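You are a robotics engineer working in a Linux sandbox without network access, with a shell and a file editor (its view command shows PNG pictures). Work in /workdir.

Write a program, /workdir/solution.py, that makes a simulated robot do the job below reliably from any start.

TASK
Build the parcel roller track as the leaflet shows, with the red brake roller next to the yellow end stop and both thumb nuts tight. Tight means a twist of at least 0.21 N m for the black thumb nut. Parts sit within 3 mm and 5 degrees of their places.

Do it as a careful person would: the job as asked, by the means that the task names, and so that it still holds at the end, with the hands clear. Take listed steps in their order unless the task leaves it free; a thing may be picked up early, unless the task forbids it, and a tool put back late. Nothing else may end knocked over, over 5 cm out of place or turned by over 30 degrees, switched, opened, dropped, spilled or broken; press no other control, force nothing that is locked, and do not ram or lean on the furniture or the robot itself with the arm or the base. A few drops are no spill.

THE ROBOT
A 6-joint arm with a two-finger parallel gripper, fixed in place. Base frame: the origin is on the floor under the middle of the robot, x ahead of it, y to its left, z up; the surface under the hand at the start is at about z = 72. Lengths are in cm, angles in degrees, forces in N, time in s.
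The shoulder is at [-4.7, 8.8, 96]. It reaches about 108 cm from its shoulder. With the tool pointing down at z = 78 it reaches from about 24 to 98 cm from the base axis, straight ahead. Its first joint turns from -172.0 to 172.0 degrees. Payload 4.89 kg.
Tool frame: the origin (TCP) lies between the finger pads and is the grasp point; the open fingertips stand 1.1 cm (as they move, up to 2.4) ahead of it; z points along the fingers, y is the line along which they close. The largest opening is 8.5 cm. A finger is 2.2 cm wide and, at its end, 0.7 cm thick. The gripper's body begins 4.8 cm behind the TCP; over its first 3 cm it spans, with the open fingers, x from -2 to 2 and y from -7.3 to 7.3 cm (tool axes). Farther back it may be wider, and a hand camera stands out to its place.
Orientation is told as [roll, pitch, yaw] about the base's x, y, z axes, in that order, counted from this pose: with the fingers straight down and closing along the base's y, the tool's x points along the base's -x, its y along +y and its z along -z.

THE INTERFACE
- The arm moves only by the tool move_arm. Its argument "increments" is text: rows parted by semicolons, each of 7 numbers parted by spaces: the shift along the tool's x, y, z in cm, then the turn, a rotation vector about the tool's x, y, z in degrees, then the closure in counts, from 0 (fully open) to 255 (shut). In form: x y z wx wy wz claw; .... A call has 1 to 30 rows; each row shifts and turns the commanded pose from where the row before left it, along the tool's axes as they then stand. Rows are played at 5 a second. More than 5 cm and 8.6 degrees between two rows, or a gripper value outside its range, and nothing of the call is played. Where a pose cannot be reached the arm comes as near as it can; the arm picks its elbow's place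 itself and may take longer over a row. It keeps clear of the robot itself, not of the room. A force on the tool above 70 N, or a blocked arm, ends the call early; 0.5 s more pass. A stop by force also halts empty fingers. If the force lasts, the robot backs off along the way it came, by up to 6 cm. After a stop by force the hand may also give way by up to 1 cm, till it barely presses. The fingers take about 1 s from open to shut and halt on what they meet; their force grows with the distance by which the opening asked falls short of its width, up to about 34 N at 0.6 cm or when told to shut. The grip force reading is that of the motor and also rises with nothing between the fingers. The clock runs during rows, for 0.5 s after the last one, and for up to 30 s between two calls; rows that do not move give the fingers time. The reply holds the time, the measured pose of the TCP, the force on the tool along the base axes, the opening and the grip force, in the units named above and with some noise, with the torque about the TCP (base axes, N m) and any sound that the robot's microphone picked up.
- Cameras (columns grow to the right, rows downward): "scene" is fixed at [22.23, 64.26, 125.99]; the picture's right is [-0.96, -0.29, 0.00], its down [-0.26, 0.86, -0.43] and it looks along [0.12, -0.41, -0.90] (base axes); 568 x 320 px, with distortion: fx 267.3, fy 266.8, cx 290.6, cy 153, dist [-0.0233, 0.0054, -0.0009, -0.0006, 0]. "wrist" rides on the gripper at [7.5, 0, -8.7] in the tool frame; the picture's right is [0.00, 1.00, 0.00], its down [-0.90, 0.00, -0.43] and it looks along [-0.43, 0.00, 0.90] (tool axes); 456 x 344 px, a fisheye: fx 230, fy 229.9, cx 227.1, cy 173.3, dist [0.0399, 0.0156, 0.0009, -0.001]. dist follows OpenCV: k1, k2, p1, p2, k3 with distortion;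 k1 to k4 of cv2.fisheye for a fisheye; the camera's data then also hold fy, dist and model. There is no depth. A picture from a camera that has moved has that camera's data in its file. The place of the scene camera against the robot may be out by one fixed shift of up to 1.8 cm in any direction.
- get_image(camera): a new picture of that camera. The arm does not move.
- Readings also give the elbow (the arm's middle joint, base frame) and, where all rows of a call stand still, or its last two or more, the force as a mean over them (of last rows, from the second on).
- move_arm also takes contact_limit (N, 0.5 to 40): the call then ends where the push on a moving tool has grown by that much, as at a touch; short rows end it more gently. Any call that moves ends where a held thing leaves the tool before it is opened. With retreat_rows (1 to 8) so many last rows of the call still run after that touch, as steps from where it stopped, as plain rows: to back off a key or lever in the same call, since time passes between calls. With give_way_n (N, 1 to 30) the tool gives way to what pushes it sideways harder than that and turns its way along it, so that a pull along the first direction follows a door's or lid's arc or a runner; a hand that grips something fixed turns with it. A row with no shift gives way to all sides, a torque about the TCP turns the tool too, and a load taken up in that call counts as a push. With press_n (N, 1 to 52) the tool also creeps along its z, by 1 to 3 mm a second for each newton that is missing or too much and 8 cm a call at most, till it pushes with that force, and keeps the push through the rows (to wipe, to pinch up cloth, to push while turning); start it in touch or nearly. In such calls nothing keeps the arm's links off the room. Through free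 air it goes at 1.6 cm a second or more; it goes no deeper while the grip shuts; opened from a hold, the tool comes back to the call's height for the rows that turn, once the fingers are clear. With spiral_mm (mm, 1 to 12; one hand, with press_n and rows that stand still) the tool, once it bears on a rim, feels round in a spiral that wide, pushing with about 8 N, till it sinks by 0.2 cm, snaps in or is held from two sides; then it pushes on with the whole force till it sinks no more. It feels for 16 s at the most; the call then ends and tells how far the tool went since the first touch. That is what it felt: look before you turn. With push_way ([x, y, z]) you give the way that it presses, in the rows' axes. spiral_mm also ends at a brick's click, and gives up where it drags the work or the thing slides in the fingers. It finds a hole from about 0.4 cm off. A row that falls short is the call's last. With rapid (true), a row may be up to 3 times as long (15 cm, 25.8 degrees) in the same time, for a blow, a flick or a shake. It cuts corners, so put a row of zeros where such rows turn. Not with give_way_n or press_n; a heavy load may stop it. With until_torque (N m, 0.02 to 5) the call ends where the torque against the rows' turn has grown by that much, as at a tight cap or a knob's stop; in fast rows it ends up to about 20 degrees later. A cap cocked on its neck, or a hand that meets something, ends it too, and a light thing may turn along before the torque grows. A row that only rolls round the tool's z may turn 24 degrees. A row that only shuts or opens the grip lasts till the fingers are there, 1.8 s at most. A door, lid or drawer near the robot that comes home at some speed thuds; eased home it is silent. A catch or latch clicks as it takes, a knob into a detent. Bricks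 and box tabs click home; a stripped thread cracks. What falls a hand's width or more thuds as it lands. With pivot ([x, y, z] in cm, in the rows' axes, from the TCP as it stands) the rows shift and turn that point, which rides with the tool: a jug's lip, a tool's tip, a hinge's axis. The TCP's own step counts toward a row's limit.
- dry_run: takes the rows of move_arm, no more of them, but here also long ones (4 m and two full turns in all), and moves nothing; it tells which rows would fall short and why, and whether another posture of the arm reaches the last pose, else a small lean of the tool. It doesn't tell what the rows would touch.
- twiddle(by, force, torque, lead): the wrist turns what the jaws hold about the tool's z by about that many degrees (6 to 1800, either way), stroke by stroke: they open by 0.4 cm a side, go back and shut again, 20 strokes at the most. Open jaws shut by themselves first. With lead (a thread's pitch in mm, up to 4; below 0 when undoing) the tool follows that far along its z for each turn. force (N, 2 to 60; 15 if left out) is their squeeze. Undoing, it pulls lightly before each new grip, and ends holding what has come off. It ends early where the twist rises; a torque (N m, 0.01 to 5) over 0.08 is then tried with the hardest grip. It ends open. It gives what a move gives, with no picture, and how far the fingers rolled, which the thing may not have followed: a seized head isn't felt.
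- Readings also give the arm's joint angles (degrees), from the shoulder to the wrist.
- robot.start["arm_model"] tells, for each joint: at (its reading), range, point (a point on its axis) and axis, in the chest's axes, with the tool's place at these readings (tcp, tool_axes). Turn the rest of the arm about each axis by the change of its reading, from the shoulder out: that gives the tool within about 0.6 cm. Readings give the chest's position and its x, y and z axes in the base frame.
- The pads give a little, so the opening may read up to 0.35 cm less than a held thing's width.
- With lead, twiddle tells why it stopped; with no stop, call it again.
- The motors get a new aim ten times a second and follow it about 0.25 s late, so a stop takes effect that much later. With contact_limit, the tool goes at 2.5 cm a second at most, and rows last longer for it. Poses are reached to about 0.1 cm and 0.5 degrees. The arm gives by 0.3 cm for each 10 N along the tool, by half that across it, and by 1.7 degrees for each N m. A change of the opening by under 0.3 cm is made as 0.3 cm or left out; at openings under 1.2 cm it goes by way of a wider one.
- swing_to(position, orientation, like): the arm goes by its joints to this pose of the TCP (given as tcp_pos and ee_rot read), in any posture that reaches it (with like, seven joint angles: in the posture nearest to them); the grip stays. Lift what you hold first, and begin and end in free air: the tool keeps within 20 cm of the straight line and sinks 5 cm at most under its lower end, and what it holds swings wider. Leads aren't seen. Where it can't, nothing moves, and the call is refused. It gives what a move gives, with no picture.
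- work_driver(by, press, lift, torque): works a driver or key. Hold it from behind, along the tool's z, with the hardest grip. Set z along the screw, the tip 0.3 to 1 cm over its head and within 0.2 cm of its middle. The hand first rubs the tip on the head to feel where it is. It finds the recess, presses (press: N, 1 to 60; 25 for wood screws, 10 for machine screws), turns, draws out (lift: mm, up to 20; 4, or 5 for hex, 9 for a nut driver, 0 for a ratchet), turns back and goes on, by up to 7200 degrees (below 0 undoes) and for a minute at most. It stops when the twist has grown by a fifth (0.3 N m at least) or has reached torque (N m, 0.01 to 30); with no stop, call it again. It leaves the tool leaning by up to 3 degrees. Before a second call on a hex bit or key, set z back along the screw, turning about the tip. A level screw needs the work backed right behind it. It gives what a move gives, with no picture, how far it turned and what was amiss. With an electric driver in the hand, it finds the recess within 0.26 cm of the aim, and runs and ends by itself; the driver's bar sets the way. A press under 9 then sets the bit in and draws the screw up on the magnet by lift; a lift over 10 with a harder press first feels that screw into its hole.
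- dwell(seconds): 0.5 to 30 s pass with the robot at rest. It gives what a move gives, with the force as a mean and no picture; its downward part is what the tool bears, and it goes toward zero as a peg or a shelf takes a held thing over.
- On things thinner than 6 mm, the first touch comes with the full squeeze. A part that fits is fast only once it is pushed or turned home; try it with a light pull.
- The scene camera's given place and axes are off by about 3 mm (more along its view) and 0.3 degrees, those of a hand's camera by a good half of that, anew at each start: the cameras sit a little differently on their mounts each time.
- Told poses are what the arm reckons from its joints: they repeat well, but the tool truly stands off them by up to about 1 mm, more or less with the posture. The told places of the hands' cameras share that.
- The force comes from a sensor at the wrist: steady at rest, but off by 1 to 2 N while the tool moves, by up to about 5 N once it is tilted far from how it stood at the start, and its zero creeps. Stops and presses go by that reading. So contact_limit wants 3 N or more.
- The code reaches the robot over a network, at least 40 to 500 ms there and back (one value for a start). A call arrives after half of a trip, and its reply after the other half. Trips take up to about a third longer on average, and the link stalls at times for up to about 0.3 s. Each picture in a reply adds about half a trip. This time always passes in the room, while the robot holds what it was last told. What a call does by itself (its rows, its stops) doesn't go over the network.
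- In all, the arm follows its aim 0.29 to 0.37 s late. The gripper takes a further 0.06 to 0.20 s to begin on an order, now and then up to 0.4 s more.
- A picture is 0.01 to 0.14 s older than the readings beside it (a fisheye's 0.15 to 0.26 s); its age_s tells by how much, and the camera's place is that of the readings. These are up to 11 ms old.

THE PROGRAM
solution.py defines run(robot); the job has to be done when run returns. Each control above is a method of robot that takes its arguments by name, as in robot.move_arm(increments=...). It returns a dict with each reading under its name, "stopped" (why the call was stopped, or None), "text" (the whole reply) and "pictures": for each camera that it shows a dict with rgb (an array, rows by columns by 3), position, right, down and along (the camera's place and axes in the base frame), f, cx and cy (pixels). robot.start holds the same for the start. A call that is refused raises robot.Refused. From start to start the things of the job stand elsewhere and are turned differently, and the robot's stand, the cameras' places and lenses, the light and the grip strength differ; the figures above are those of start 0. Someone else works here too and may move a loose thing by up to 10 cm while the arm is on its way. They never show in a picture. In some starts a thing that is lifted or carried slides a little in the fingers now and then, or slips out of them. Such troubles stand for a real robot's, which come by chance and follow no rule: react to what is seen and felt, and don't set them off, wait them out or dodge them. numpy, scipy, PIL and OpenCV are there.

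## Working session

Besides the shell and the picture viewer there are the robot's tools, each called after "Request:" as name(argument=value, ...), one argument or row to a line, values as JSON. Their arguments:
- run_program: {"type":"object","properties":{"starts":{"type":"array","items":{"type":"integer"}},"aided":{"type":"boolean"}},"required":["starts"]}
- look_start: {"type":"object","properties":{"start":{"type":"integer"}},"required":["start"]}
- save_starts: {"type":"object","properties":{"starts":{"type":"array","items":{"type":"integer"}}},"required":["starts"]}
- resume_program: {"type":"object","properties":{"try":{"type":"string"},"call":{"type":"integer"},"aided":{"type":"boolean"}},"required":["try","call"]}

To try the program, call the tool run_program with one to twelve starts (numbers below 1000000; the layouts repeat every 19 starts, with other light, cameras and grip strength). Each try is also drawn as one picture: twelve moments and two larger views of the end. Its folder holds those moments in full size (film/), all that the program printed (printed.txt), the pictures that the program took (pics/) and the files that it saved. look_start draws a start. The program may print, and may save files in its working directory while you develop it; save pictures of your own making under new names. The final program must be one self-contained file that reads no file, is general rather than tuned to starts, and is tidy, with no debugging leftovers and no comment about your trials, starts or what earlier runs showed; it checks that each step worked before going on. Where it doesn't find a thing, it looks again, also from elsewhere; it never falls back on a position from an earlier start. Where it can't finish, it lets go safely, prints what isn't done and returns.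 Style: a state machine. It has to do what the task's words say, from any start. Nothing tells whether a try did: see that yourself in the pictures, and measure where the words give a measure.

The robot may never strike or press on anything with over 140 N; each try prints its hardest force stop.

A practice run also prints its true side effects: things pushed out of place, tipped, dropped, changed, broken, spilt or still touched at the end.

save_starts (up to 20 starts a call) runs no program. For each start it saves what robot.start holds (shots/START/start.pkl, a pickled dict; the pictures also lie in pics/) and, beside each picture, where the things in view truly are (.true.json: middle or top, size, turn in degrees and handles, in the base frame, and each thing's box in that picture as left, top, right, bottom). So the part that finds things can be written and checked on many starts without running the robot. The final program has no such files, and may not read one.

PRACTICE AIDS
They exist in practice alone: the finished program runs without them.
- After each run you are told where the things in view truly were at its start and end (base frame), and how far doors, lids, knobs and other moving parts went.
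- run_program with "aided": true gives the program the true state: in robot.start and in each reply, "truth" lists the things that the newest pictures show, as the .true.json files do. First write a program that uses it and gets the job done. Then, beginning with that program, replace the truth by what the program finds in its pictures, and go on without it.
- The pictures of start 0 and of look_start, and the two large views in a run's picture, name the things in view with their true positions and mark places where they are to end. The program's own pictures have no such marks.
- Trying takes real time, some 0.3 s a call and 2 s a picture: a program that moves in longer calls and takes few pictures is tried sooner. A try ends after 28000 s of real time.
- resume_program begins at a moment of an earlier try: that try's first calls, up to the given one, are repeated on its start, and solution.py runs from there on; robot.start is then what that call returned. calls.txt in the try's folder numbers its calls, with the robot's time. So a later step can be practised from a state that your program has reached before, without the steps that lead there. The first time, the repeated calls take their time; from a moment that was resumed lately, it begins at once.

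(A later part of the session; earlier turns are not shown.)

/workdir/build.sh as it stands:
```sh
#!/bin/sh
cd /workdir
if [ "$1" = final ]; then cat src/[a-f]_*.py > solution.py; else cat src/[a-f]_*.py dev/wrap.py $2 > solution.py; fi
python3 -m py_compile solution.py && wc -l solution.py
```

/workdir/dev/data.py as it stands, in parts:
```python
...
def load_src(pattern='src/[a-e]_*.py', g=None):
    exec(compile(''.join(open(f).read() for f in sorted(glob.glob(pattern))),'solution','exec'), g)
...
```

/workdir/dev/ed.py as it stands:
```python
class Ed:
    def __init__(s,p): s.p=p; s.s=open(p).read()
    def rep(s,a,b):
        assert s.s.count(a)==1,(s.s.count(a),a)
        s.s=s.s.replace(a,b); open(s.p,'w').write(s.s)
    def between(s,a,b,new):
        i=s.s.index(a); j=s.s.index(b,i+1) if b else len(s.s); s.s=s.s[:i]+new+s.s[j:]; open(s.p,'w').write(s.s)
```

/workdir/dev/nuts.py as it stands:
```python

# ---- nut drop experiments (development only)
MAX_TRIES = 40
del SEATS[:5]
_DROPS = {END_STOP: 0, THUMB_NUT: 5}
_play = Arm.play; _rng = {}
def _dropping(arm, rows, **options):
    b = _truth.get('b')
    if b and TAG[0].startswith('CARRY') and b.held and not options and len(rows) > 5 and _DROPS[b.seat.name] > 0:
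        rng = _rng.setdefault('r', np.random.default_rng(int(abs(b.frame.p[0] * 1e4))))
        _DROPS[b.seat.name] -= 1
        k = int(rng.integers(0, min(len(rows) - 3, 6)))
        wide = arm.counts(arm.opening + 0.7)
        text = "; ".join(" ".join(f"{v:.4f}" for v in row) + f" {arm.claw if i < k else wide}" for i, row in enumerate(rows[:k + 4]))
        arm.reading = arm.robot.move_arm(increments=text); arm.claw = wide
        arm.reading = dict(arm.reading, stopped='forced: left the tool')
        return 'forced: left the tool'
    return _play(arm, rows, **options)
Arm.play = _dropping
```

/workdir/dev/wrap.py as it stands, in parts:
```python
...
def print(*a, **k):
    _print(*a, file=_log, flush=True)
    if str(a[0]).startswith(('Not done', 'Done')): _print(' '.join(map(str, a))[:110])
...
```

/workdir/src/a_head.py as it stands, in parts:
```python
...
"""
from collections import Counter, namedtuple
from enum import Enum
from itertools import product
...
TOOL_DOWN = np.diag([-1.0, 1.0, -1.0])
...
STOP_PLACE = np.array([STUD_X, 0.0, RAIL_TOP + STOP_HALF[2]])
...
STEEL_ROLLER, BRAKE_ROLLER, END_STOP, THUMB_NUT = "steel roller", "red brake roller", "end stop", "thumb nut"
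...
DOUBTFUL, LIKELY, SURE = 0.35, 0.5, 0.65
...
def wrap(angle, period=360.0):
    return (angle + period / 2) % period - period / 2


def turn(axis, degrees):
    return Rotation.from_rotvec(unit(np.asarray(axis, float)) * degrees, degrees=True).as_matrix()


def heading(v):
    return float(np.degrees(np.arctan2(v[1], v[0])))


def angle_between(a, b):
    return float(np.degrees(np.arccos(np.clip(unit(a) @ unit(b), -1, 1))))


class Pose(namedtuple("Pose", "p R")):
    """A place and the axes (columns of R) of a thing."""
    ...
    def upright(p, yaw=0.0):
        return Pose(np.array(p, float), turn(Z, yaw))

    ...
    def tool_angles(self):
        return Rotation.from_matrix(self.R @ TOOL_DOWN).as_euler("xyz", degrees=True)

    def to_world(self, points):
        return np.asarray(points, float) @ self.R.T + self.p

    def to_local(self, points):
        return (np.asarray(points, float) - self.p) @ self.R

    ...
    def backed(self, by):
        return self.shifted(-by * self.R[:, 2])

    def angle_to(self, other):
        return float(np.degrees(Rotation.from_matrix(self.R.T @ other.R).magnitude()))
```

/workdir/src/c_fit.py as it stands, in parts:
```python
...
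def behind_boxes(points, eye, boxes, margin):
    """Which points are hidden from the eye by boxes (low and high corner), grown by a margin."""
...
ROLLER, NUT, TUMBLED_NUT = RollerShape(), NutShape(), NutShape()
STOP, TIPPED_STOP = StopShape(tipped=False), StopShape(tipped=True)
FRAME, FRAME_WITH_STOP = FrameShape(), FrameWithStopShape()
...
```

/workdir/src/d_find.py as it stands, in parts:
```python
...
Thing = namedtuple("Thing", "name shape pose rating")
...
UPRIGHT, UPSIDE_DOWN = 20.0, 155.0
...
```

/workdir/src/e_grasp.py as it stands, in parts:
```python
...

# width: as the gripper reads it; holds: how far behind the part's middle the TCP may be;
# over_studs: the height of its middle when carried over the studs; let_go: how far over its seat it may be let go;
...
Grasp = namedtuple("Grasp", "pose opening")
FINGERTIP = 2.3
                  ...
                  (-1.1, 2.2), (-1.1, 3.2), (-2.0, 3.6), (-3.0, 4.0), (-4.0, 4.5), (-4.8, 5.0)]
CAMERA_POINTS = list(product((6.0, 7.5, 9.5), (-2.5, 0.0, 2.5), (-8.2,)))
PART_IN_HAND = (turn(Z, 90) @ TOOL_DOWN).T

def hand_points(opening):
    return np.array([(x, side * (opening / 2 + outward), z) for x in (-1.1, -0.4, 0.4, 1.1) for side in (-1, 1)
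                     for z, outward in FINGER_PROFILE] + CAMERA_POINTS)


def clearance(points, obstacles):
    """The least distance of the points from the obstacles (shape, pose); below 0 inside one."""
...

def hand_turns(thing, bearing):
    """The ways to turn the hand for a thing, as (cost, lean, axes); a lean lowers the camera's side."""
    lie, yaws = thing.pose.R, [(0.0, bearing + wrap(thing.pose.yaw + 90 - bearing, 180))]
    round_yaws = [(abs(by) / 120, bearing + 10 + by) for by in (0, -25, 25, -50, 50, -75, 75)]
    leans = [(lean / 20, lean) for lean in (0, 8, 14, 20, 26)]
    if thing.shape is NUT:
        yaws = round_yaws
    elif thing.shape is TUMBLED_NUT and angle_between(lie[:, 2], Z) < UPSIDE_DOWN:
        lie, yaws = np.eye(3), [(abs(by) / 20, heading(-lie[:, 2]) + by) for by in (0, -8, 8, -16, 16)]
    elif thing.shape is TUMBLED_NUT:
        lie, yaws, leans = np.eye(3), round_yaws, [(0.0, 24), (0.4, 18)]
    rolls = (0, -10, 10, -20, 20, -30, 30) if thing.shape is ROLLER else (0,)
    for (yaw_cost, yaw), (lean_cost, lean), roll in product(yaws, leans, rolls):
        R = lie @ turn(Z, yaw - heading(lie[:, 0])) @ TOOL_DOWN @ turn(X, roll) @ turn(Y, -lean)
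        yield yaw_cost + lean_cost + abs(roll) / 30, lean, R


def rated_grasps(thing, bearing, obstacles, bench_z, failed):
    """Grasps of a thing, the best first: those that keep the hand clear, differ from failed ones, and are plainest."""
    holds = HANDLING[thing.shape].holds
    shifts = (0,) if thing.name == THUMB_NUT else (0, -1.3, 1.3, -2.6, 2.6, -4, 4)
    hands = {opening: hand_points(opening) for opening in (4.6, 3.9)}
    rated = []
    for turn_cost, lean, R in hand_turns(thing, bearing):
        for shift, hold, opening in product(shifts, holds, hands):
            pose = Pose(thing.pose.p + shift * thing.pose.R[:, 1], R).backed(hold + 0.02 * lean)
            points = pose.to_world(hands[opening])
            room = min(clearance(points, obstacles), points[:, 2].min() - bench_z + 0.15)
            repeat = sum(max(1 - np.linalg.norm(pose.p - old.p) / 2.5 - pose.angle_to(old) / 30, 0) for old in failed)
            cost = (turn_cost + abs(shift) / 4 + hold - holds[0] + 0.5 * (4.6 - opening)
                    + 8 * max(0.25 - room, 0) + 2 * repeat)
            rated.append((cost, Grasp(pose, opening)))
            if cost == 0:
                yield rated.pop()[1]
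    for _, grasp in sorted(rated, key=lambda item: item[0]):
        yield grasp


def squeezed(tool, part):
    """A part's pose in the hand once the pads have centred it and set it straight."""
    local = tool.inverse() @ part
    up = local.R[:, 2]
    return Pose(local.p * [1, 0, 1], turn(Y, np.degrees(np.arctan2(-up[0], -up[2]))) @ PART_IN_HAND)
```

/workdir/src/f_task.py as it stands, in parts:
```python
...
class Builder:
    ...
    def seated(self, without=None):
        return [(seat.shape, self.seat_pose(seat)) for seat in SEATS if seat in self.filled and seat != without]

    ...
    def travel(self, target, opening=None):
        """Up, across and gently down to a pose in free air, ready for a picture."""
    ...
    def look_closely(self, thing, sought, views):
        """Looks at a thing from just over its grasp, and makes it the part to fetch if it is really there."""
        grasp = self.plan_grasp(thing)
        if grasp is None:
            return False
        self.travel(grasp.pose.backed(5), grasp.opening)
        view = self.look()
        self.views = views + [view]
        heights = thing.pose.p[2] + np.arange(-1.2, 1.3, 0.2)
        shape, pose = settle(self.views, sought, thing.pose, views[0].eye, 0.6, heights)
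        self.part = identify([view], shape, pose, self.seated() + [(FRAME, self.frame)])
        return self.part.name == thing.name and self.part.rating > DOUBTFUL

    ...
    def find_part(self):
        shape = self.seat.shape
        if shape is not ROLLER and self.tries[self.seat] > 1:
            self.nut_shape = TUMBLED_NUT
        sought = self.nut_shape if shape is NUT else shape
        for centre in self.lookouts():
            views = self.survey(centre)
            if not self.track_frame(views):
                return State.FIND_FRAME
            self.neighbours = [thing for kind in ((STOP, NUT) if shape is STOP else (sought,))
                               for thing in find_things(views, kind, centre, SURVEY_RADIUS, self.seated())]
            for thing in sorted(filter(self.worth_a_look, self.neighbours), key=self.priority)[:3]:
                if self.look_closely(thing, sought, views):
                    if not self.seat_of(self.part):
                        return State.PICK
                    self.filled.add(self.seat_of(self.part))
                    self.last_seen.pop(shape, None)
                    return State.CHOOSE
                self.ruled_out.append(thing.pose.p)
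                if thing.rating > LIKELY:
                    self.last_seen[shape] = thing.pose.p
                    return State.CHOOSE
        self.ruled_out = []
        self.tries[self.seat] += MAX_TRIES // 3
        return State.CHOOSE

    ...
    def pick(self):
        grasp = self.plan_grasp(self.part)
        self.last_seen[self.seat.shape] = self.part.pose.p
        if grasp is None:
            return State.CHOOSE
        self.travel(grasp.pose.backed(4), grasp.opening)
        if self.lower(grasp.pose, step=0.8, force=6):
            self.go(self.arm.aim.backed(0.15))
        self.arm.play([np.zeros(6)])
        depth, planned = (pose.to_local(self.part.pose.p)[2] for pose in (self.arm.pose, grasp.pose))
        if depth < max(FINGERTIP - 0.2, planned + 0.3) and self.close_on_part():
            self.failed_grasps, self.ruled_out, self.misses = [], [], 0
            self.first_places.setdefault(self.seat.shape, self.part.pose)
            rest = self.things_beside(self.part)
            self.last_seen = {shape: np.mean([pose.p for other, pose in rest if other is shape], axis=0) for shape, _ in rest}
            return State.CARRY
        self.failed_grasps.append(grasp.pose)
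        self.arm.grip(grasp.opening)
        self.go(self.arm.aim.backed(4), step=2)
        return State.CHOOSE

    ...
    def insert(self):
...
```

View /workdir/tmp/m.png

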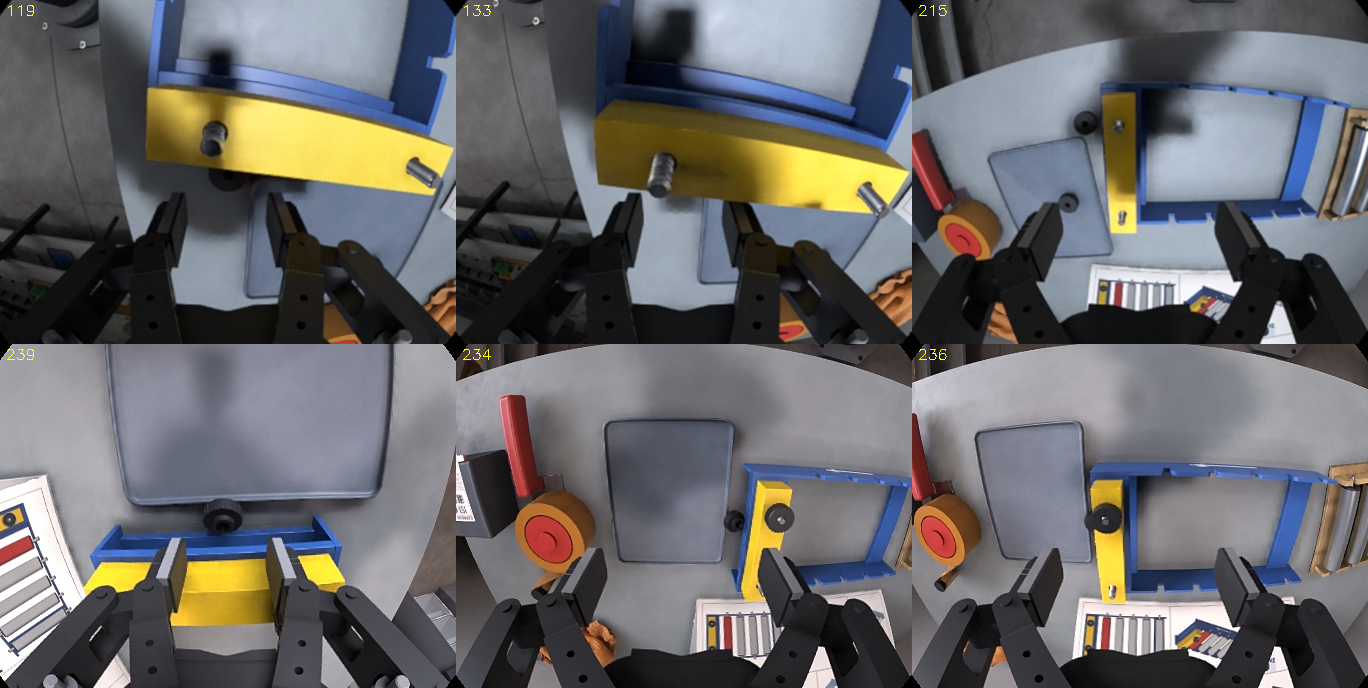

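```bash
cd /workdir && python3 - <<'E'
import sys; sys.path.insert(0,'dev')
from ed import Ed
e=Ed('src/a_head.py')
e.rep("from collections import Counter, namedtuple\n","import heapq\nfrom collections import Counter, namedtuple\n")
e=Ed('src/e_grasp.py')
e.between("# width: as","Grasp = ",'''# width: as the gripper reads it; holds: how far behind the part's middle the TCP is put; loosest: how far it may be;
# over_studs: the height of its middle when carried over the studs; let_go: how far over its seat it may be let go;
# slack: how far from its seat (x, y, z of the frame) it may be seen and count as seated.
Handling = namedtuple("Handling", "width holds loosest over_studs let_go slack")
HANDLING = {ROLLER: Handling(3.12, (0.8, 1.4, 1.85), 2.1, 12.8, 1.0, (0.3, 0.25, 0.4)),
            STOP: Handling(3.0, (1.3, 1.9), 2.6, 12.2, 0.5, (0.6, 0.6, 0.4)),
            NUT: Handling(2.84, (1.75,), 2.6, 11.6, 1.1, (0.8, 0.8, 1.3)),
            TIPPED_STOP: Handling(2.8, (2.3,), 2.8, 12.2, None, None),
            TUMBLED_NUT: Handling(2.84, (1.55,), 2.2, 11.6, None, None)}
''')
e.between("CAMERA_POINTS =","PART_IN_HAND",'''CAMERA = np.array([7.5, 0.0, -8.7])
BODY_POINTS = (list(product((-2.0, 0.0, 2.0), np.linspace(-7.3, 7.3, 11), (-4.8,)))
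               + list(product((-3.7, 3.7, 6.0, 7.5, 9.5), (-2.5, 0.0, 2.5), (-8.2,))))
''')
e.rep("+ CAMERA_POINTS)","+ BODY_POINTS)")
e.between("def hand_turns","def squeezed",'''def hand_turns(thing, bearing):
    """The ways to turn the hand for a thing, as (cost, lean, axes); a lean lowers the camera's side."""
    lie, tilt = thing.pose.R, angle_between(thing.pose.R[:, 2], Z)
    yaws, leans = [(0.0, bearing + wrap(thing.pose.yaw + 90 - bearing, 180))], [0, 8, 14, 20, 26]
    rolls, best_lean = (0, -10, 10, -20, 20, -30, 30) if thing.shape is ROLLER else (0,), 0
    if thing.name == THUMB_NUT:
        yaws, leans = [(abs(by) / 120, bearing + 10 + by) for by in range(-175, 151, 25)], leans + [-12, -24]
    if thing.shape is TUMBLED_NUT:
        if tilt < UPSIDE_DOWN:
            yaws = [(abs(by) / 20, heading(-lie[:, 2]) + by) for by in (0, -8, 8, -16, 16)]
        lie, best_lean = np.eye(3), 0 if tilt < UPSIDE_DOWN else 26
    for (yaw_cost, yaw), lean, roll in product(yaws, leans, rolls):
        R = lie @ turn(Z, yaw - heading(lie[:, 0])) @ TOOL_DOWN @ turn(X, roll) @ turn(Y, -lean)
        yield yaw_cost + abs(lean - best_lean) / 20 + abs(roll) / 30, lean, R


def grasp_risk(grasp, thing, obstacles, bench_z, failed):
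    """The cost of a hand that comes near other things, can't see the thing, or repeats a failed grasp."""
    points, eye = grasp.pose.to_world(hand_points(grasp.opening)), grasp.pose.to_world(CAMERA)
    room = min(clearance(points, obstacles), points[:, 2].min() - bench_z + 0.15)
    hidden = any(behind_boxes(pose.to_local([thing.pose.p]), pose.to_local(eye), shape.boxes, 0.4)[0]
                 for shape, pose in obstacles)
    repeats = sum(max(1 - np.linalg.norm(grasp.pose.p - old.p) / 2.5 - grasp.pose.angle_to(old) / 60, 0) for old in failed)
    return 8 * max(0.25 - room, 0) + 2.5 * hidden + 2 * repeats


def rated_grasps(thing, bearing, obstacles, bench_z, failed):
    """Grasps of a thing, the plainest and least risky first."""
    holds = HANDLING[thing.shape].holds
    shifts = (0,) if thing.name == THUMB_NUT else (0, -1.3, 1.3, -2.6, 2.6, -4, 4)
    queue = []
    for (cost, lean, R), shift, hold, opening in product(hand_turns(thing, bearing), shifts, holds, (4.6, 3.9)):
        pose = Pose(thing.pose.p + shift * thing.pose.R[:, 1], R).backed(hold + 0.02 * abs(lean))
        cost += abs(shift) / 4 + hold - holds[0] + 0.5 * (4.6 - opening)
        heapq.heappush(queue, (cost, len(queue), Grasp(pose, opening), False))
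    while queue:
        cost, number, grasp, with_risk = heapq.heappop(queue)
        if with_risk:
            yield grasp
        else:
            heapq.heappush(queue, (cost + grasp_risk(grasp, thing, obstacles, bench_z, failed), number, grasp, True))


''')
e=Ed('src/f_task.py')
e.rep("if depth < max(FINGERTIP - 0.2, planned + 0.3) and","if depth < max(HANDLING[self.part.shape].loosest, planned + 0.3) and")
e.rep("self.failed_grasps, self.ruled_out, self.misses = [], [], 0","self.ruled_out, self.misses = [], 0")
e.rep('''                if thing.rating > LIKELY:
                    self.last_seen[shape]''','''                if thing.rating > SURE:
                    self.last_seen[shape]''')
e.rep('''        if grasp is None:
            return False
        self.travel(grasp.pose.backed(5)''','''        if grasp is None:
            return False
        self.travel(grasp.pose.backed(5)''')
E
cat > tmp/g1.py <<'E'
import sys; sys.path.insert(0,'dev'); from data import *
load_src(g=globals())
F=Pose.upright([0,0,72]); obs=[(FRAME,F),(STOP,F@Pose.upright(STOP_PLACE)),(NUT,F@Pose.upright([13.9,-5,8.6]))]
for name,t,b in (('gap',Thing(THUMB_NUT,NUT,Pose.upright([18.65,-3.75,72.8]),1),0),('edge',Thing(THUMB_NUT,TUMBLED_NUT,Pose(np.array([16.5,-.75,73.3]),turn(Y,174)),1),45),('tray',Thing(THUMB_NUT,NUT,Pose.upright([29.5,-3.75,73.2]),1),45),('roller',Thing(STEEL_ROLLER,ROLLER,Pose.upright([-17.8,0,73.6]),1),90),('in frame',Thing(STEEL_ROLLER,ROLLER,Pose.upright([0,0,73.6]),1),90),('stop',Thing(END_STOP,STOP,Pose.upright([20,0,73.8]),1),45)):
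    failed=[]; t0=time.time()
    for k in range(4):
        g=next(rated_grasps(t,b,obs,72,failed)); print(name,g.pose.to_local(t.pose.p).round(1),g.pose.tool_angles().round(0),g.opening,'risk %.1f'%grasp_risk(g,t,obs,72,[])); failed.append(g.pose)
    print('   %.1f s'%((time.time()-t0)/4))
E
OMP_NUM_THREADS=1 python3 tmp/g1.py
```

```text
gap [ 0.  -0.   2.2] [ 0. 24. 10.] 4.6 risk 0.0
gap [ 0.  -0.   1.9] [   0.   -8. -165.] 4.6 risk 0.0
gap [0.  0.  2.2] [  0.  24. -15.] 4.6 risk 0.0
gap [-0.  0.  2.] [  0. -14. 160.] 4.6 risk 0.0
   0.1 s
edge [0.  0.  2.1] [  0. -26. 180.] 4.6 risk 0.0
edge [0. 0. 2.] [  0. -20. 180.] 4.6 risk 0.0
edge [0.  0.  2.1] [  0. -26. 180.] 4.6 risk 0.0
edge [0. 0. 2.] [ 0. 24.  5.] 4.6 risk 2.5
   0.1 s
tray [0.  0.  1.7] [ 0.  0. 55.] 4.6 risk 0.0
tray [0.  0.  1.7] [  0.   0. -20.] 4.6 risk 0.0
tray [0.  0.  1.8] [  0.   0. 130.] 4.6 risk 0.0
tray [0.  0.  1.8] [  0.   0. -95.] 4.6 risk 0.0
   0.0 s
roller [-0.  -0.   1.9] [-10.   0.  90.] 4.6 risk 0.0
roller [-2.6  0.   1.8] [-10.   0.  90.] 4.6 risk 0.0
roller [ 2.6 -0.   1.9] [-10.   0.  90.] 4.6 risk 0.0
roller [-1.3  0.   1.9] [10.  0. 90.] 3.9 risk 0.2
   0.2 s
in frame [0.  0.  0.8] [ 0.  0. 90.] 4.6 risk 0.0
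in frame [-2.6  0.   0.8] [ 0.  0. 90.] 4.6 risk 0.0
in frame [ 2.6 -0.   0.8] [ 0.  0. 90.] 4.6 risk 0.0
in frame [0.  0.  1.3] [ -0. -26.  90.] 4.6 risk 0.0
   0.0 s
stop [0.  0.  1.3] [ 0.  0. 90.] 4.6 risk 10.8
stop [-2.6  0.   1.3] [ 0.  0. 90.] 4.6 risk 10.8
stop [ 2.6 -0.   1.3] [ 0.  0. 90.] 4.6 risk 10.8
stop [-4.   0.   1.3] [ 0.  0. 90.] 4.6 risk 10.8
   0.1 s
```

```bash
cd /workdir && ./build.sh dev dev/nuts.py
```

```text
1656 solution.py
```

Request:
run_program(
  starts=[115,116,117,118,127],
  aided=true,
)

```text
start 115: the program ran to its end; ended at 1078 s after 341 calls; force stops 0; side effects: none; picture: runs/018_start115/film.png
truly, at the start (base frame, cm): roller track frame middle [60.2, 25.6, 76.8], turned -52.0 degrees; steel track roller middle [32.7, 63.0, 74.8], turned -49.0 degrees; steel track roller middle [40.0, 54.5, 74.8], turned -49.0 degrees; steel track roller middle [43.7, 50.3, 74.8], turned -49.0 degrees; steel track roller middle [47.3, 46.1, 74.8], turned -49.0 degrees; red brake roller middle [36.3, 58.8, 74.8], turned -49.0 degrees; yellow end stop middle [80.8, 13.1, 73.8], turned -44.0 degrees; black thumb nut middle [83.0, 5.3, 73.2], turned -134.0 degrees; black thumb nut middle [88.6, 11.0, 73.2], turned -134.0 degrees; end stop tray middle [83.3, 10.6, 72.4], turned -44.0 degrees
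truly, at the end (base frame, cm): roller track frame middle [59.8, 26.0, 76.8], turned -51.0 degrees; steel track roller middle [32.7, 63.0, 74.8], turned -49.0 degrees; steel track roller middle [40.0, 54.5, 74.8], turned -49.0 degrees; steel track roller middle [43.7, 50.3, 74.8], turned -49.0 degrees; steel track roller middle [47.3, 46.1, 74.8], turned -49.0 degrees; red brake roller middle [36.3, 58.8, 74.8], turned -49.0 degrees; yellow end stop middle [68.6, 15.4, 78.4], turned -51.0 degrees; black thumb nut middle [72.4, 18.4, 80.6], turned -54.0 degrees; black thumb nut middle [64.7, 12.1, 80.6], turned -137.0 degrees; roller cradle middle [40.0, 54.5, 73.8], turned -49.0 degrees; roller track leaflet middle [86.8, 45.5, 85.3], turned -59.0 degrees; end stop tray middle [83.5, 10.1, 72.4], turned -46.0 degrees
Done: the track is built and both thumb nuts are tight.

start 116: the program ran to its end; ended at 972 s after 276 calls; force stops 0; side effects: none; picture: runs/018_start116/film.png
truly, at the start (base frame, cm): roller track frame middle [45.8, 68.4, 76.8], turned 1.0 degrees; steel track roller middle [0.5, 64.2, 74.8], turned 10.0 degrees; steel track roller middle [11.5, 66.2, 74.8], turned 10.0 degrees; steel track roller middle [17.0, 67.2, 74.8], turned 10.0 degrees; steel track roller middle [22.5, 68.3, 74.8], turned 10.0 degrees; red brake roller middle [6.0, 65.2, 74.8], turned 10.0 degrees; yellow end stop middle [68.0, 65.0, 73.8], turned 0.0 degrees; black thumb nut middle [75.0, 61.0, 73.2], turned -90.0 degrees; black thumb nut middle [75.0, 69.0, 73.2], turned -90.0 degrees
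truly, at the end (base frame, cm): roller track frame middle [45.8, 68.4, 76.8], turned 1.0 degrees; steel track roller middle [0.5, 64.2, 74.8], turned 10.0 degrees; steel track roller middle [11.5, 66.2, 74.8], turned 10.0 degrees; steel track roller middle [17.0, 67.2, 74.8], turned 10.0 degrees; steel track roller middle [22.5, 68.3, 74.8], turned 10.0 degrees; red brake roller middle [6.0, 65.2, 74.8], turned 10.0 degrees; yellow end stop middle [59.8, 68.7, 78.4], turned 1.0 degrees; black thumb nut middle [59.7, 73.6, 80.6], turned -56.0 degrees; black thumb nut middle [59.8, 63.6, 80.6], turned -111.0 degrees; roller track leaflet middle [46.3, 93.8, 85.3], turned -2.0 degrees; roller cradle middle [11.5, 66.2, 73.8], turned 10.0 degrees; end stop tray middle [71.5, 65.0, 72.4], turned 0.0 degrees
Done: the track is built and both thumb nuts are tight.

start 117: the program ran to its end; ended at 929 s after 275 calls; force stops 0; side effects: none; picture: runs/018_start117/film.png
truly, at the start (base frame, cm): roller track frame middle [39.8, 69.1, 76.8], turned -4.0 degrees; steel track roller middle [-5.2, 67.6, 74.8], turned -10.0 degrees; steel track roller middle [5.9, 65.8, 74.8], turned -10.0 degrees; steel track roller middle [11.4, 64.8, 74.8], turned -10.0 degrees; steel track roller middle [16.9, 63.9, 74.8], turned -10.0 degrees; red brake roller middle [0.3, 66.7, 74.8], turned -10.0 degrees; yellow end stop middle [63.0, 63.3, 73.8], turned 1.0 degrees; black thumb nut middle [70.0, 59.4, 73.2], turned -89.0 degrees; black thumb nut middle [69.9, 67.4, 73.2], turned -89.0 degrees; roller cradle middle [5.9, 65.8, 73.8], turned -10.0 degrees
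truly, at the end (base frame, cm): roller track frame middle [39.9, 69.1, 76.8], turned -4.0 degrees; steel track roller middle [-5.2, 67.6, 74.8], turned -10.0 degrees; steel track roller middle [5.9, 65.8, 74.8], turned -10.0 degrees; steel track roller middle [11.4, 64.8, 74.8], turned -10.0 degrees; steel track roller middle [16.9, 63.9, 74.8], turned -10.0 degrees; red brake roller middle [0.3, 66.7, 74.8], turned -10.0 degrees; yellow end stop middle [53.7, 68.3, 78.4], turned -4.0 degrees; black thumb nut middle [53.4, 63.2, 80.6], turned -60.0 degrees; black thumb nut middle [54.0, 73.2, 80.6], turned 63.0 degrees; roller track leaflet middle [49.0, 92.6, 85.3], turned -5.0 degrees; roller cradle middle [5.9, 65.8, 73.8], turned -10.0 degrees; end stop tray middle [66.5, 63.4, 72.4], turned 1.0 degrees
Done: the track is built and both thumb nuts are tight.

start 118: the program ran to its end; ended at 961 s after 237 calls; force stops 0; side effects: none; picture: runs/018_start118/film.png
truly, at the start (base frame, cm): roller track frame middle [65.0, 29.4, 76.8], turned -48.0 degrees; steel track roller middle [40.9, 68.2, 74.8], turned -49.0 degrees; steel track roller middle [48.3, 59.8, 74.8], turned -49.0 degrees; steel track roller middle [52.0, 55.6, 74.8], turned -49.0 degrees; steel track roller middle [55.7, 51.4, 74.8], turned -49.0 degrees; red brake roller middle [44.6, 64.0, 74.8], turned -49.0 degrees; yellow end stop middle [83.4, 15.6, 73.8], turned -45.0 degrees; black thumb nut middle [85.6, 7.8, 73.2], turned -135.0 degrees; black thumb nut middle [91.2, 13.4, 73.2], turned -135.0 degrees
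truly, at the end (base frame, cm): roller track frame middle [65.0, 29.4, 76.8], turned -48.0 degrees; steel track roller middle [40.9, 68.2, 74.8], turned -49.0 degrees; steel track roller middle [48.3, 59.8, 74.8], turned -49.0 degrees; steel track roller middle [52.0, 55.6, 74.8], turned -49.0 degrees; steel track roller middle [55.7, 51.4, 74.8], turned -49.0 degrees; red brake roller middle [44.6, 64.0, 74.8], turned -49.0 degrees; yellow end stop middle [74.3, 19.1, 78.4], turned -47.0 degrees; black thumb nut middle [70.6, 15.8, 80.6], turned -19.0 degrees; black thumb nut middle [78.0, 22.5, 80.6], turned -120.0 degrees; roller cradle middle [48.3, 59.8, 73.8], turned -49.0 degrees; end stop tray middle [85.9, 13.7, 72.4], turned -45.0 degrees; roller track leaflet middle [98.6, 43.4, 85.3], turned -42.0 degrees
Done: the track is built and both thumb nuts are tight.

start 127: the program ran to its end; ended at 1068 s after 297 calls; force stops 0; side effects: none; picture: runs/018_start127/film.png
truly, at the start (base frame, cm): roller track frame middle [72.7, 31.7, 76.8], turned -52.0 degrees; steel track roller middle [37.7, 60.0, 74.8], turned -43.0 degrees; steel track roller middle [45.8, 52.3, 74.8], turned -43.0 degrees; steel track roller middle [49.9, 48.5, 74.8], turned -43.0 degrees; steel track roller middle [54.0, 44.6, 74.8], turned -43.0 degrees; red brake roller middle [41.8, 56.2, 74.8], turned -43.0 degrees; yellow end stop middle [89.0, 13.9, 73.8], turned -49.0 degrees; black thumb nut middle [90.5, 6.0, 73.2], turned -139.0 degrees; black thumb nut middle [96.6, 11.3, 73.2], turned -139.0 degrees
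truly, at the end (base frame, cm): roller track frame middle [72.7, 31.8, 76.8], turned -52.0 degrees; steel track roller middle [37.7, 60.0, 74.8], turned -43.0 degrees; steel track roller middle [45.8, 52.3, 74.8], turned -43.0 degrees; steel track roller middle [49.9, 48.5, 74.8], turned -43.0 degrees; steel track roller middle [54.0, 44.6, 74.8], turned -43.0 degrees; red brake roller middle [41.8, 56.2, 74.8], turned -43.0 degrees; yellow end stop middle [81.1, 20.7, 78.4], turned -52.0 degrees; black thumb nut middle [77.2, 17.7, 80.6], turned 102.0 degrees; black thumb nut middle [85.1, 23.8, 80.6], turned -119.0 degrees; roller track leaflet middle [93.3, 49.3, 85.3], turned -51.0 degrees; roller cradle middle [45.8, 52.3, 73.8], turned -43.0 degrees; end stop tray middle [92.4, 12.2, 72.4], turned -51.0 degrees
Done: the track is built and both thumb nuts are tight.
```

```bash
cd /workdir; cat > dev/nutlog.sh <<'E'
#!/bin/sh
for r in "$@"; do echo "== $r"; sed -n '/STATE FIND_PART thumb/,$p' $r/log.txt | grep -E '^  close|^EVENT|^Not|^Done' | grep -v -E 'TOPPLE_NUT>CHOOSE|^EVENT FIND_PART>CHOOSE' | sed 's/^EVENT //; s/thumb nut//; s/thumb //; s/CARRY>CHOOSE *forced: left the tool/DROP/; s/CARRY>TOPPLE_NUT/TOPPLE/; s/  */ /g; s/ y-\?[0-9]* / /; s/\(\.[0-9]\)[0-9] /\1 /g; s/err\[.*\] tilt/\//; s/^ close //' | cut -c1-70 | uniq | head -${N:-45} | tr '\n' '|'; echo; done
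E
dev/nutlog.sh runs/018*
```

```text
== runs/018_start115
0.5 [30. 5.6 1.32] t2 /0|DROP|0.5 [20.1 2.6 1.8 ] t89 /90|TOPPLE |0.7 [22.5 7.6 1.24] t2 /0|DROP|0.6 [28.9 13.4 1.42] t1 /0|DROP|0.4 [34.5 16.3 0.96] t167 /159|TOPPLE |0.7 [22.5 8.9 1.92] t89 /90|TOPPLE |0.7 [22.7 7.4 1.25] t1 /0|DROP|0.7 [24.3 6.3 1.24] t2 /0|DROP|0.5 [20.0 9.8 1.14] t178 |TOPPLE |0.7 [22.5 8.0 1.93] t89 /90|TOPPLE |0.7 [22.7 7.7 1.27] t1 /0|0.6 [16.4 7.2 1.49] t88 /90|TOPPLE |0.7 [22.7 9.9 1.27] t1 /0|Done: the track is built and both s are tight.|
== runs/018_start116
0.8 [29.1 0.0 1.26] t1 /0|DROP|0.7 [21.8 -2.8 1.31] t2 /0|DROP|0.8 [21.8 -2.9 1.25] t1 /0|DROP|unconfirmed 0.0 [21. -1.9 1.21] t0 /0|0.7 [25.8 3.5 1.22] t1 /0|CARRY>CHOOSE stopped in row 3: the held thing left th|0.7 [25.8 3.6 1.23] t1 /0|DROP|0.8 [24.9 4.6 1.2 ] t2 /0|DROP|0.6 [23.0 -0.5 1.84] t88 /90|TOPPLE |0.8 [22.4 -1.5 1.93] t87 /90|TOPPLE |0.3 [22.3 -4.4 3. ] t1 /0|PICK>CHOOSE |unconfirmed 0.1 [16.8 -6.6 1.81] t90 /0|0.7 [22.3 -4.0 1.37] t2 /0|0.7 [29.1 -7.7 1.17] t1 /0|Done: the track is built and both s are tight.|
== runs/018_start117
0.8 [30.1 0.2 1.18] t1 /0|DROP|0.7 [29.9 -0.7 1.3 ] t0 /0|DROP|0.7 [29.1 0.1 1.29] t0 /0|DROP|0.7 [28.7 -0.0 1.23] t1 /0|DROP|0.8 [28.8 -0.1 1.24] t1 /0|DROP|0.8 [30.7 -7.8 1.26] t1 /0|0.7 [17.0 -0.4 0.96] t3 /0|INSERT>CARRY |unseen 0.0 [13.8 5. 8.52] t0 /0|0.4 [18.0 12.6 1.44] t89 /90|PICK>CHOOSE |0.6 [17.9 12.5 1.54] t91 /90|TOPPLE |0.8 [23.7 -5.4 1.28] t2 /0|Done: the track is built and both s are tight.|
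== runs/018_start118
0.7 [29.8 0.5 1.39] t1 /0|DROP|0.6 [28.0 1.3 1.25] t178 /180|TOPPLE |0.5 [23.1 4.2 1.91] t89 /90|TOPPLE |unconfirmed 0.0 [16.8 5.8 4.12] t89 /0|0.6 [22.7 3.5 1.34] t1 /0|DROP|0.7 [22.3 3.5 1.31] t1 /0|DROP|0.8 [23.0 2.9 1.34] t1 /0|DROP|0.7 [25.2 1.0 1.33] t1 /0|DROP|0.7 [21.8 -1.5 1.28] t0 /0|0.7 [29.0 9.0 1.24] t1 /0|Done: the track is built and both s are tight.|
== runs/018_start127
0.8 [31.2 -1.6 1.38] t2 /0|DROP|unconfirmed 0.0 [18.8 -1.7 1.24] t26 /14|0.6 [30.7 6.3 1.35] t1 /0|DROP|0.6 [18.7 -1.6 1.08] t6 /14|DROP|0.6 [18.6 -1.5 1.03] t5 /14|DROP|0.6 [ 18.3 -16.7 0.8 ] t177 /180|TOPPLE |0.5 [22.7 1.8 1.86] t89 /90|TOPPLE |0.7 [24.2 0.9 1.32] t1 /0|DROP|unconfirmed 0.0 [23.2 -4.0 1.19] t178 /180|0.6 [30.3 0.0 1.22] t178 /180|TOPPLE |0.6 [24.2 1.9 1.86] t89 /90|TOPPLE |0.7 [23.8 1.0 1.3 ] t1 /0|0.6 [30.8 7.8 1.28] t1 /0|Done: the track is built and both s are tight.|
```

```bash
cd /workdir && L=runs/018_start117/log.txt; n=$(grep -n 'close thumb.*\[17.0' $L | head -1 | cut -d: -f1); sed -n "$n,$((n+42))p" $L | cut -c1-175; L=runs/018_start116/log.txt; n=$(grep -n 'close thumb.*t88' $L | head -1 | cut -d: -f1); sed -n "$((n-2)),$((n+33))p" $L | cut -c1-150
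```

```text
  close thumb 0.74 [17.09 -0.46  0.96] y4 t3 err[-0.  -0.1  0.1] tilt0
STATE PICK thumb nut (13.9, 5.0, 8.6)
  grasp (array([-0.  , -0.  ,  1.91]), array([  0., -11., 179.]), 4.6)
   [157] move t=490.9 [57.89, 67.61, 78.76] [0.6, -10.5, 179.0] F[-1.19, -1.86, 1.24] T[0.27, -0.17, -0.04] w4.64 {'contact_limit': 12} 
   [158] move t=493.8 [57.16, 67.61, 74.83] [0.6, -10.5, 179.0] F[-0.68, -1.54, 1.08] T[0.21, -0.12, -0.01] w4.64 {'contact_limit': 6} 
   [159] move t=494.9 [57.16, 67.6, 74.83] [0.6, -10.5, 179.0] F[-0.83, -1.51, 1.17] T[0.21, -0.12, -0.01] w4.64  
   [160] pic PICK thumb nut
   [161] move t=496.8 [57.16, 67.61, 74.84] [0.6, -10.5, 179.0] F[-0.82, -1.57, 1.29] T[0.23, -0.13, -0.02] w2.89  
  grip 0.69 2.89
STATE CARRY thumb nut (13.9, 5.0, 8.6)
   [162] move t=498.7 [57.13, 67.6, 77.26] [0.6, -10.5, 179.0] F[0.0, -2.7, 0.4] T[0.35, -0.02, -0.08] w2.89 {'contact_limit': 20} 
   [163] move t=503.2 [53.9, 72.84, 85.64] [-0.2, -7.8, 86.7] F[-0.16, -2.02, 0.55] T[0.23, -0.04, 0.01] w2.81  
STATE INSERT thumb nut (13.9, 5.0, 8.6)
   [164] pic INSERT thumb nut
  hold 0.62 thumb [-0.06 -0.    1.91] pitch 7.8 err[-0.1  0.3  0.3] tilt57
  track 0.74 -1.00 [39.74 69.06 71.92] -3.56
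   [165] move t=505.2 [53.9, 72.84, 85.63] [-0.2, -7.8, 86.7] F[-0.18, -2.15, 0.47] T[0.3, 0.0, 0.01] w2.81  
   [166] move t=507.0 [53.93, 72.88, 85.01] [-0.2, -7.8, 86.7] F[0.7, -0.7, 0.8] T[0.1, 0.07, 0.03] w2.81 {'contact_limit': 5} ["stopped in row 5: the force on the tool change
  gap 2.61
   [167] move t=510.2 [53.95, 72.9, 85.01] [-0.2, -8.0, 86.7] F[-0.23, -1.88, 6.96] T[0.16, 0.1, 0.04] w2.81 {'press_n': 8} 
  gap 2.61
   [168] move t=522.1 [54.56, 74.13, 83.96] [0.2, -8.1, 85.1] F[-0.02, -1.62, 7.77] T[0.29, -0.01, 0.03] w2.81 {'press_n': 8, 'spiral_mm': 3} ['the tool went since the first t
  gap 1.56
   [169] pic INSERT thumb nut
  hold 0.52 thumb [-0.05 -0.    1.94] pitch 7.8 err[-0.   0.3  0.1] tilt58
  gap 1.52
   [170] move t=524.5 [54.57, 74.16, 85.59] [0.2, -8.2, 85.1] F[-0.44, -1.77, 0.2] T[0.23, -0.05, 0.01] w2.81  
EVENT INSERT>CARRY thumb nut 
STATE CARRY thumb nut (13.9, 5.0, 8.6)
   [171] move t=526.4 [53.86, 72.86, 85.47] [0.1, -7.4, 85.9] F[-0.16, -2.08, 0.99] T[0.27, 0.04, 0.03] w2.81  
STATE INSERT thumb nut (13.9, 5.0, 8.6)
   [172] pic INSERT thumb nut
  hold 0.52 thumb [-0.02 -0.    1.95] pitch 7.8 err[-0.   0.2  0.1] tilt59
  track 0.79 -1.00 [39.74 69.06 71.92] -3.56
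   [173] move t=528.4 [53.97, 72.92, 85.45] [0.0, -8.2, 86.6] F[-0.42, -1.45, 0.83] T[0.18, -0.1, 0.01] w2.81  
   [174] move t=529.9 [53.88, 72.99, 85.42] [-0.4, -7.8, 86.6] F[0.09, -1.92, 0.56] T[0.23, 0.06, 0.03] w2.81  
   [175] move t=531.4 [53.89, 72.85, 85.44] [0.0, -7.4, 86.6] F[0.44, -1.44, 0.31] T[0.21, 0.07, 0.02] w2.81  
   [176] move t=532.9 [53.9, 72.85, 85.45] [0.4, -7.8, 86.5] F[0.44, -1.26, 0.64] T[0.15, 0.12, 0.04] w2.81  
   [177] move t=534.6 [53.9, 72.87, 85.02] [0.4, -7.8, 86.5] F[-0.1, -1.0, 1.3] T[0.15, 0.01, 0.04] w2.81 {'contact_limit': 5} ["stopped in row 4: the force on the tool change
  gap 2.57
   [178] move t=537.9 [53.92, 72.96, 84.94] [0.2, -8.1, 86.6] F[-1.07, -2.32, 6.91] T[0.35, -0.1, 0.03] w2.81 {'press_n': 8} 
  gap 2.49
   [179] move t=548.0 [54.18, 74.03, 83.69] [1.3, -7.4, 85.9] F[-0.84, -0.96, 7.59] T[0.16, 0.17, 0.04] w2.81 {'press_n': 8, 'spiral_mm': 3} ['the tool went since the first to
   [146] move t=357.7 [66.21, 69.19, 80.17] [0.0, 23.8, 157.9] F[-0.65, 0.24, -1.69] T[-0.08, -0.14, 0.0] w4.65 {'contact_limit': 12} 
   [147] pic FIND_PART thumb nut
  close thumb 0.61 [23.08 -0.56  1.84] y52 t88 err[ 0.   0.  -0.1] tilt90
STATE PICK thumb nut (13.9, -5.0, 8.6)
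  grasp (array([0.  , 0.  , 2.03]), array([  0.,  24., 159.]), 4.6)
   [148] move t=361.1 [66.55, 68.98, 79.35] [0.1, 23.8, 159.6] F[-0.66, 0.22, -1.31] T[-0.05, -0.15, 0.01] w4.65 {'contact_limit': 12} 
   [149] move t=364.1 [68.12, 68.37, 75.59] [0.0, 23.8, 159.5] F[-0.78, 0.26, -1.19] T[-0.07, -0.14, 0.0] w4.65 {'contact_limit': 6} 
   [150] move t=365.4 [68.11, 68.37, 75.59] [0.1, 23.8, 159.6] F[-0.86, 0.26, -1.08] T[-0.05, -0.15, 0.01] w4.65  
   [151] pic PICK thumb nut
   [152] move t=367.5 [68.12, 68.38, 75.6] [0.0, 23.8, 159.5] F[-0.8, 0.37, -0.96] T[-0.06, -0.16, 0.01] w3.04  
  grip 0.83 3.04
STATE CARRY thumb nut (13.9, -5.0, 8.6)
EVENT CARRY>TOPPLE_NUT thumb nut 
STATE TOPPLE_NUT thumb nut (13.9, -5.0, 8.6)
   [153] move t=369.5 [68.12, 68.41, 78.08] [0.1, 23.8, 159.6] F[-0.4, 0.2, -1.9] T[-0.06, -0.13, -0.03] w3.04 {'contact_limit': 20} 
   [154] move t=372.0 [68.12, 68.08, 86.77] [0.1, 22.4, 143.7] F[-0.3, 0.4, -1.5] T[-0.09, -0.08, -0.01] w2.94  ['out of reach, approached as far as t
   [155] move t=373.6 [67.98, 68.02, 86.77] [-2.6, 21.4, 135.9] F[-0.1, -0.1, -1.4] T[-0.03, -0.04, -0.01] w2.94  ['out of reach, approached as far as
   [156] move t=380.5 [68.06, 67.82, 75.62] [-2.4, 21.4, 135.9] F[-0.2, 0.2, -0.8] T[-0.06, -0.12, 0.01] w2.94 {'contact_limit': 5} ["stopped in row 3
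   [157] move t=382.1 [68.01, 67.83, 75.76] [-2.4, 21.4, 135.9] F[-0.44, -0.02, -1.34] T[-0.02, -0.09, 0.01] w2.94  
   [158] move t=383.6 [68.01, 67.83, 75.77] [-2.4, 21.4, 135.9] F[-0.44, -0.04, -1.21] T[-0.05, -0.09, 0.0] w3.63  
   [159] move t=386.6 [66.3, 69.14, 81.34] [-2.4, 21.4, 135.9] F[-0.84, -0.2, -1.38] T[-0.01, -0.14, 0.01] w3.63  
EVENT TOPPLE_NUT>CHOOSE thumb nut 
STATE CHOOSE thumb nut (13.9, -5.0, 8.6)
STATE FIND_PART thumb nut (13.9, -5.0, 8.6)
   [160] move t=388.1 [66.23, 69.15, 86.95] [-2.4, 21.4, 135.9] F[-0.5, -0.1, -1.8] T[-0.05, -0.11, -0.01] w3.63  
   [161] move t=390.0 [66.32, 68.64, 87.25] [-2.5, 20.2, 133.3] F[-0.5, 0.1, -1.4] T[-0.05, -0.1, 0.0] w8.53  ['out of reach, approached as far as the
   [162] pic FIND_PART thumb nut
   [163] move t=391.7 [66.32, 68.64, 87.25] [-2.5, 20.2, 133.3] F[-0.69, 0.18, -1.4] T[-0.06, -0.1, -0.01] w8.53  
   [164] move t=395.1 [55.88, 63.09, 91.94] [0.0, -0.2, 90.9] F[-0.72, 0.46, -0.57] T[-0.07, -0.05, 0.0] w8.53  
   [165] pic FIND_PART thumb nut
  track 0.79 -1.00 [45.84 68.29 71.97] 0.94
  FOUND 
      thumb 0.86 [29.12 -7.76  1.2 ] y-1 t1 err[ 0.1  0.  -0. ] tilt0 
      thumb 0.69 [22.45 -1.57  1.86] y30 t86 err[ 0.  -0.  -0.1] tilt90
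  grasp (array([-0.  ,  0.  ,  1.83]), array([  0., -14., 121.]), 4.6)
   [166] move t=403.4 [69.2, 65.67, 86.96] [-0.1, -14.3, 121.0] F[-0.7, 0.3, 0.0] T[-0.04, -0.08, 0.0] w4.65  
```

```bash
cd /workdir && for r in runs/01[4-8]*; do awk -v r=${r#runs/} '/^STATE/{s=$2" "$3} /out of reach|short|blocked|limit of|itself/{print r, s, $1, $4,$5,$6,$7,$8,$9, substr($0, index($0,"[\x27")+2, 150)}' $r/log.txt; done | cut -c1-260 | head -20; grep -h -o "\['[^]]*" runs/01[4-8]*/log.txt | sed 's/[0-9.-]\+/N/g' | cut -c1-110 | sort | uniq -c | sort -rn | head
```

```text
015_start105 FIND_FRAME None [3] [-32.09, 35.51, 103.67] [0.0, -0.1, 66.6]   [3] move t=5.1 [-32.09, 35.51, 103.67] [0.0, -0.1, 66.6] F[0.2, 0.2, -0.3] T[-0.01, 0.04, -0.01] w8.53  ["out of reach, approached as far as the arm
015_start105 FIND_FRAME None [5] [-32.52, 35.24, 103.67] [0.0, -0.2, 68.1]   [5] move t=7.2 [-32.52, 35.24, 103.67] [0.0, -0.2, 68.1] F[0.4, -0.1, -0.1] T[0.02, 0.07, -0.01] w8.53  ["out of reach, approached as far as the arm
015_start105 FIND_FRAME None [7] [-31.97, 35.33, 103.63] [0.0, -0.1, 68.1]   [7] move t=9.2 [-31.97, 35.33, 103.63] [0.0, -0.1, 68.1] F[-0.2, 0.2, -0.4] T[-0.03, 0.0, 0.0] w8.53  ["out of reach, approached as far as the arm c
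015_start105 FIND_FRAME None [10] [-31.4, 35.44, 103.63] [0.0, -0.2, 68.1]   [10] move t=12.1 [-31.4, 35.44, 103.63] [0.0, -0.2, 68.1] F[-0.2, -0.3, -0.2] T[0.03, -0.01, -0.01] w8.53  ["out of reach, approached as far as the 
015_start105 CALIBRATE None [12] [-30.69, 35.57, 103.48] [0.0, -0.1, 68.1]   [12] move t=14.2 [-30.69, 35.57, 103.48] [0.0, -0.1, 68.1] F[-0.3, 0.2, -0.3] T[-0.04, -0.04, 0.0] w8.53  ["out of reach, approached as far as the a
015_start105 CALIBRATE None [14] [-30.19, 35.78, 103.37] [0.0, -0.1, 68.6]   [14] move t=15.2 [-30.19, 35.78, 103.37] [0.0, -0.1, 68.6] F[-0.3, -0.3, 0.0] T[0.03, -0.03, -0.01] w8.53  ["out of reach, approached as far as the 
015_start105 CALIBRATE None [17] [-29.59, 35.56, 102.28] [0.0, -0.1, 68.1]   [17] move t=17.9 [-29.59, 35.56, 102.28] [0.0, -0.1, 68.1] F[-0.8, -0.4, -0.1] T[0.04, -0.1, -0.01] w8.53  ["out of reach, approached as far as the 
015_start105 CALIBRATE None [19] [-29.49, 35.65, 102.28] [0.0, -0.1, 67.6]   [19] move t=19.0 [-29.49, 35.65, 102.28] [0.0, -0.1, 67.6] F[-0.7, -0.1, -0.1] T[0.0, -0.1, -0.01] w8.53  ["out of reach, approached as far as the a
017_start113 FIND_PART thumb [78] [64.61, 57.65, 89.5] [0.2, 28.6, -8.1] out of reach, approached as far as the arm can: row 16 (row 16: joint 3 at its end (1 is at the shoulder); short by 0.5 cm and 6.0 degrees)']
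017_start113 FIND_PART thumb [101] [64.56, 57.82, 89.44] [0.3, 28.6, -7.8] out of reach, approached as far as the arm can: row 16 (row 16: joint 3 at its end (1 is at the shoulder); short by 0.4 cm and 3.0 degrees)']
017_start113 FIND_PART thumb [161] [64.76, 57.53, 89.5] [0.3, 28.4, -7.6] out of reach, approached as far as the arm can: row 16 (row 16: joint 3 at its end (1 is at the shoulder); short by 0.4 cm and 6.0 degrees)']
017_start113 FIND_PART thumb [184] [64.55, 57.7, 89.43] [0.1, 28.7, -8.0] out of reach, approached as far as the arm can: row 16 (row 16: joint 3 at its end (1 is at the shoulder); short by 0.6 cm and 6.0 degrees)']
018_start116 TOPPLE_NUT thumb [154] [68.12, 68.08, 86.77] [0.1, 22.4, 143.7] out of reach, approached as far as the arm can: row 7 (row 7: joint 3 at its end (1 is at the shoulder); short by 0.1 cm and 5.0 degrees)']
018_start116 TOPPLE_NUT thumb [155] [67.98, 68.02, 86.77] [-2.6, 21.4, 135.9] out of reach, approached as far as the arm can: row 2 (row 2: joint 3 at its end (1 is at the shoulder); short by 0.3 cm and 7.0 degrees)']
018_start116 FIND_PART thumb [161] [66.32, 68.64, 87.25] [-2.5, 20.2, 133.3] out of reach, approached as far as the arm can: row 1 (row 1: joint 3 at its end (1 is at the shoulder); short by 0.4 cm and 3.0 degrees)']
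018_start116 FIND_PART thumb [182] [68.74, 59.02, 88.44] [0.1, 40.7, -35.3] out of reach, approached as far as the arm can: row 10 (row 10: joint 3 at its end (1 is at the shoulder); short by 0.3 cm and 6.0 degrees)']
018_start116 FIND_PART thumb [186] [68.46, 58.94, 88.45] [0.2, 39.9, -33.8] out of reach, approached as far as the arm can: row 1 (row 1: joint 3 at its end (1 is at the shoulder); short by 0.3 cm and 5.0 degrees)']
018_start116 FIND_PART thumb [188] [68.37, 59.0, 88.49] [0.3, 39.4, -33.3] out of reach, approached as far as the arm can: row 1 (row 1: joint 3 at its end (1 is at the shoulder); short by 0.3 cm and 5.0 degrees)']
018_start116 PICK thumb [192] [65.73, 60.97, 86.99] [1.1, 35.4, -24.7] out of reach, approached as far as the arm can: row 2 (row 2: joint 3 at its end (1 is at the shoulder); short by 0.4 cm and 3.0 degrees)']
018_start116 PICK thumb [194] [63.44, 62.67, 81.19] [1.1, 30.0, -13.5] out of reach, approached as far as the arm can: row 4 (row 4: joint 3 at its end (1 is at the shoulder); short by 0.7 cm and 6.0 degrees)', "stopped i
     76 ['fingers rolled: N', 'strokes: N'
     38 ['fingers rolled: N', 'strokes: N', 'stopped: the twist at the wrist rose to the torque asked for'
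     24 ['out of reach, approached as far as the arm can: row N (row N: joint N at its end (N is at the shoulder); sho
     20 ['heard: thud'
     18 ['the tool went since the first touch: [N, N, N
      8 ['stopped in row N: the held thing left the tool; the commanded pose is now the measured one'
      1 ['fingers rolled: N', 'strokes: N', 'stopped: it turns too hard, or the strokes slip, at about N N m'
```

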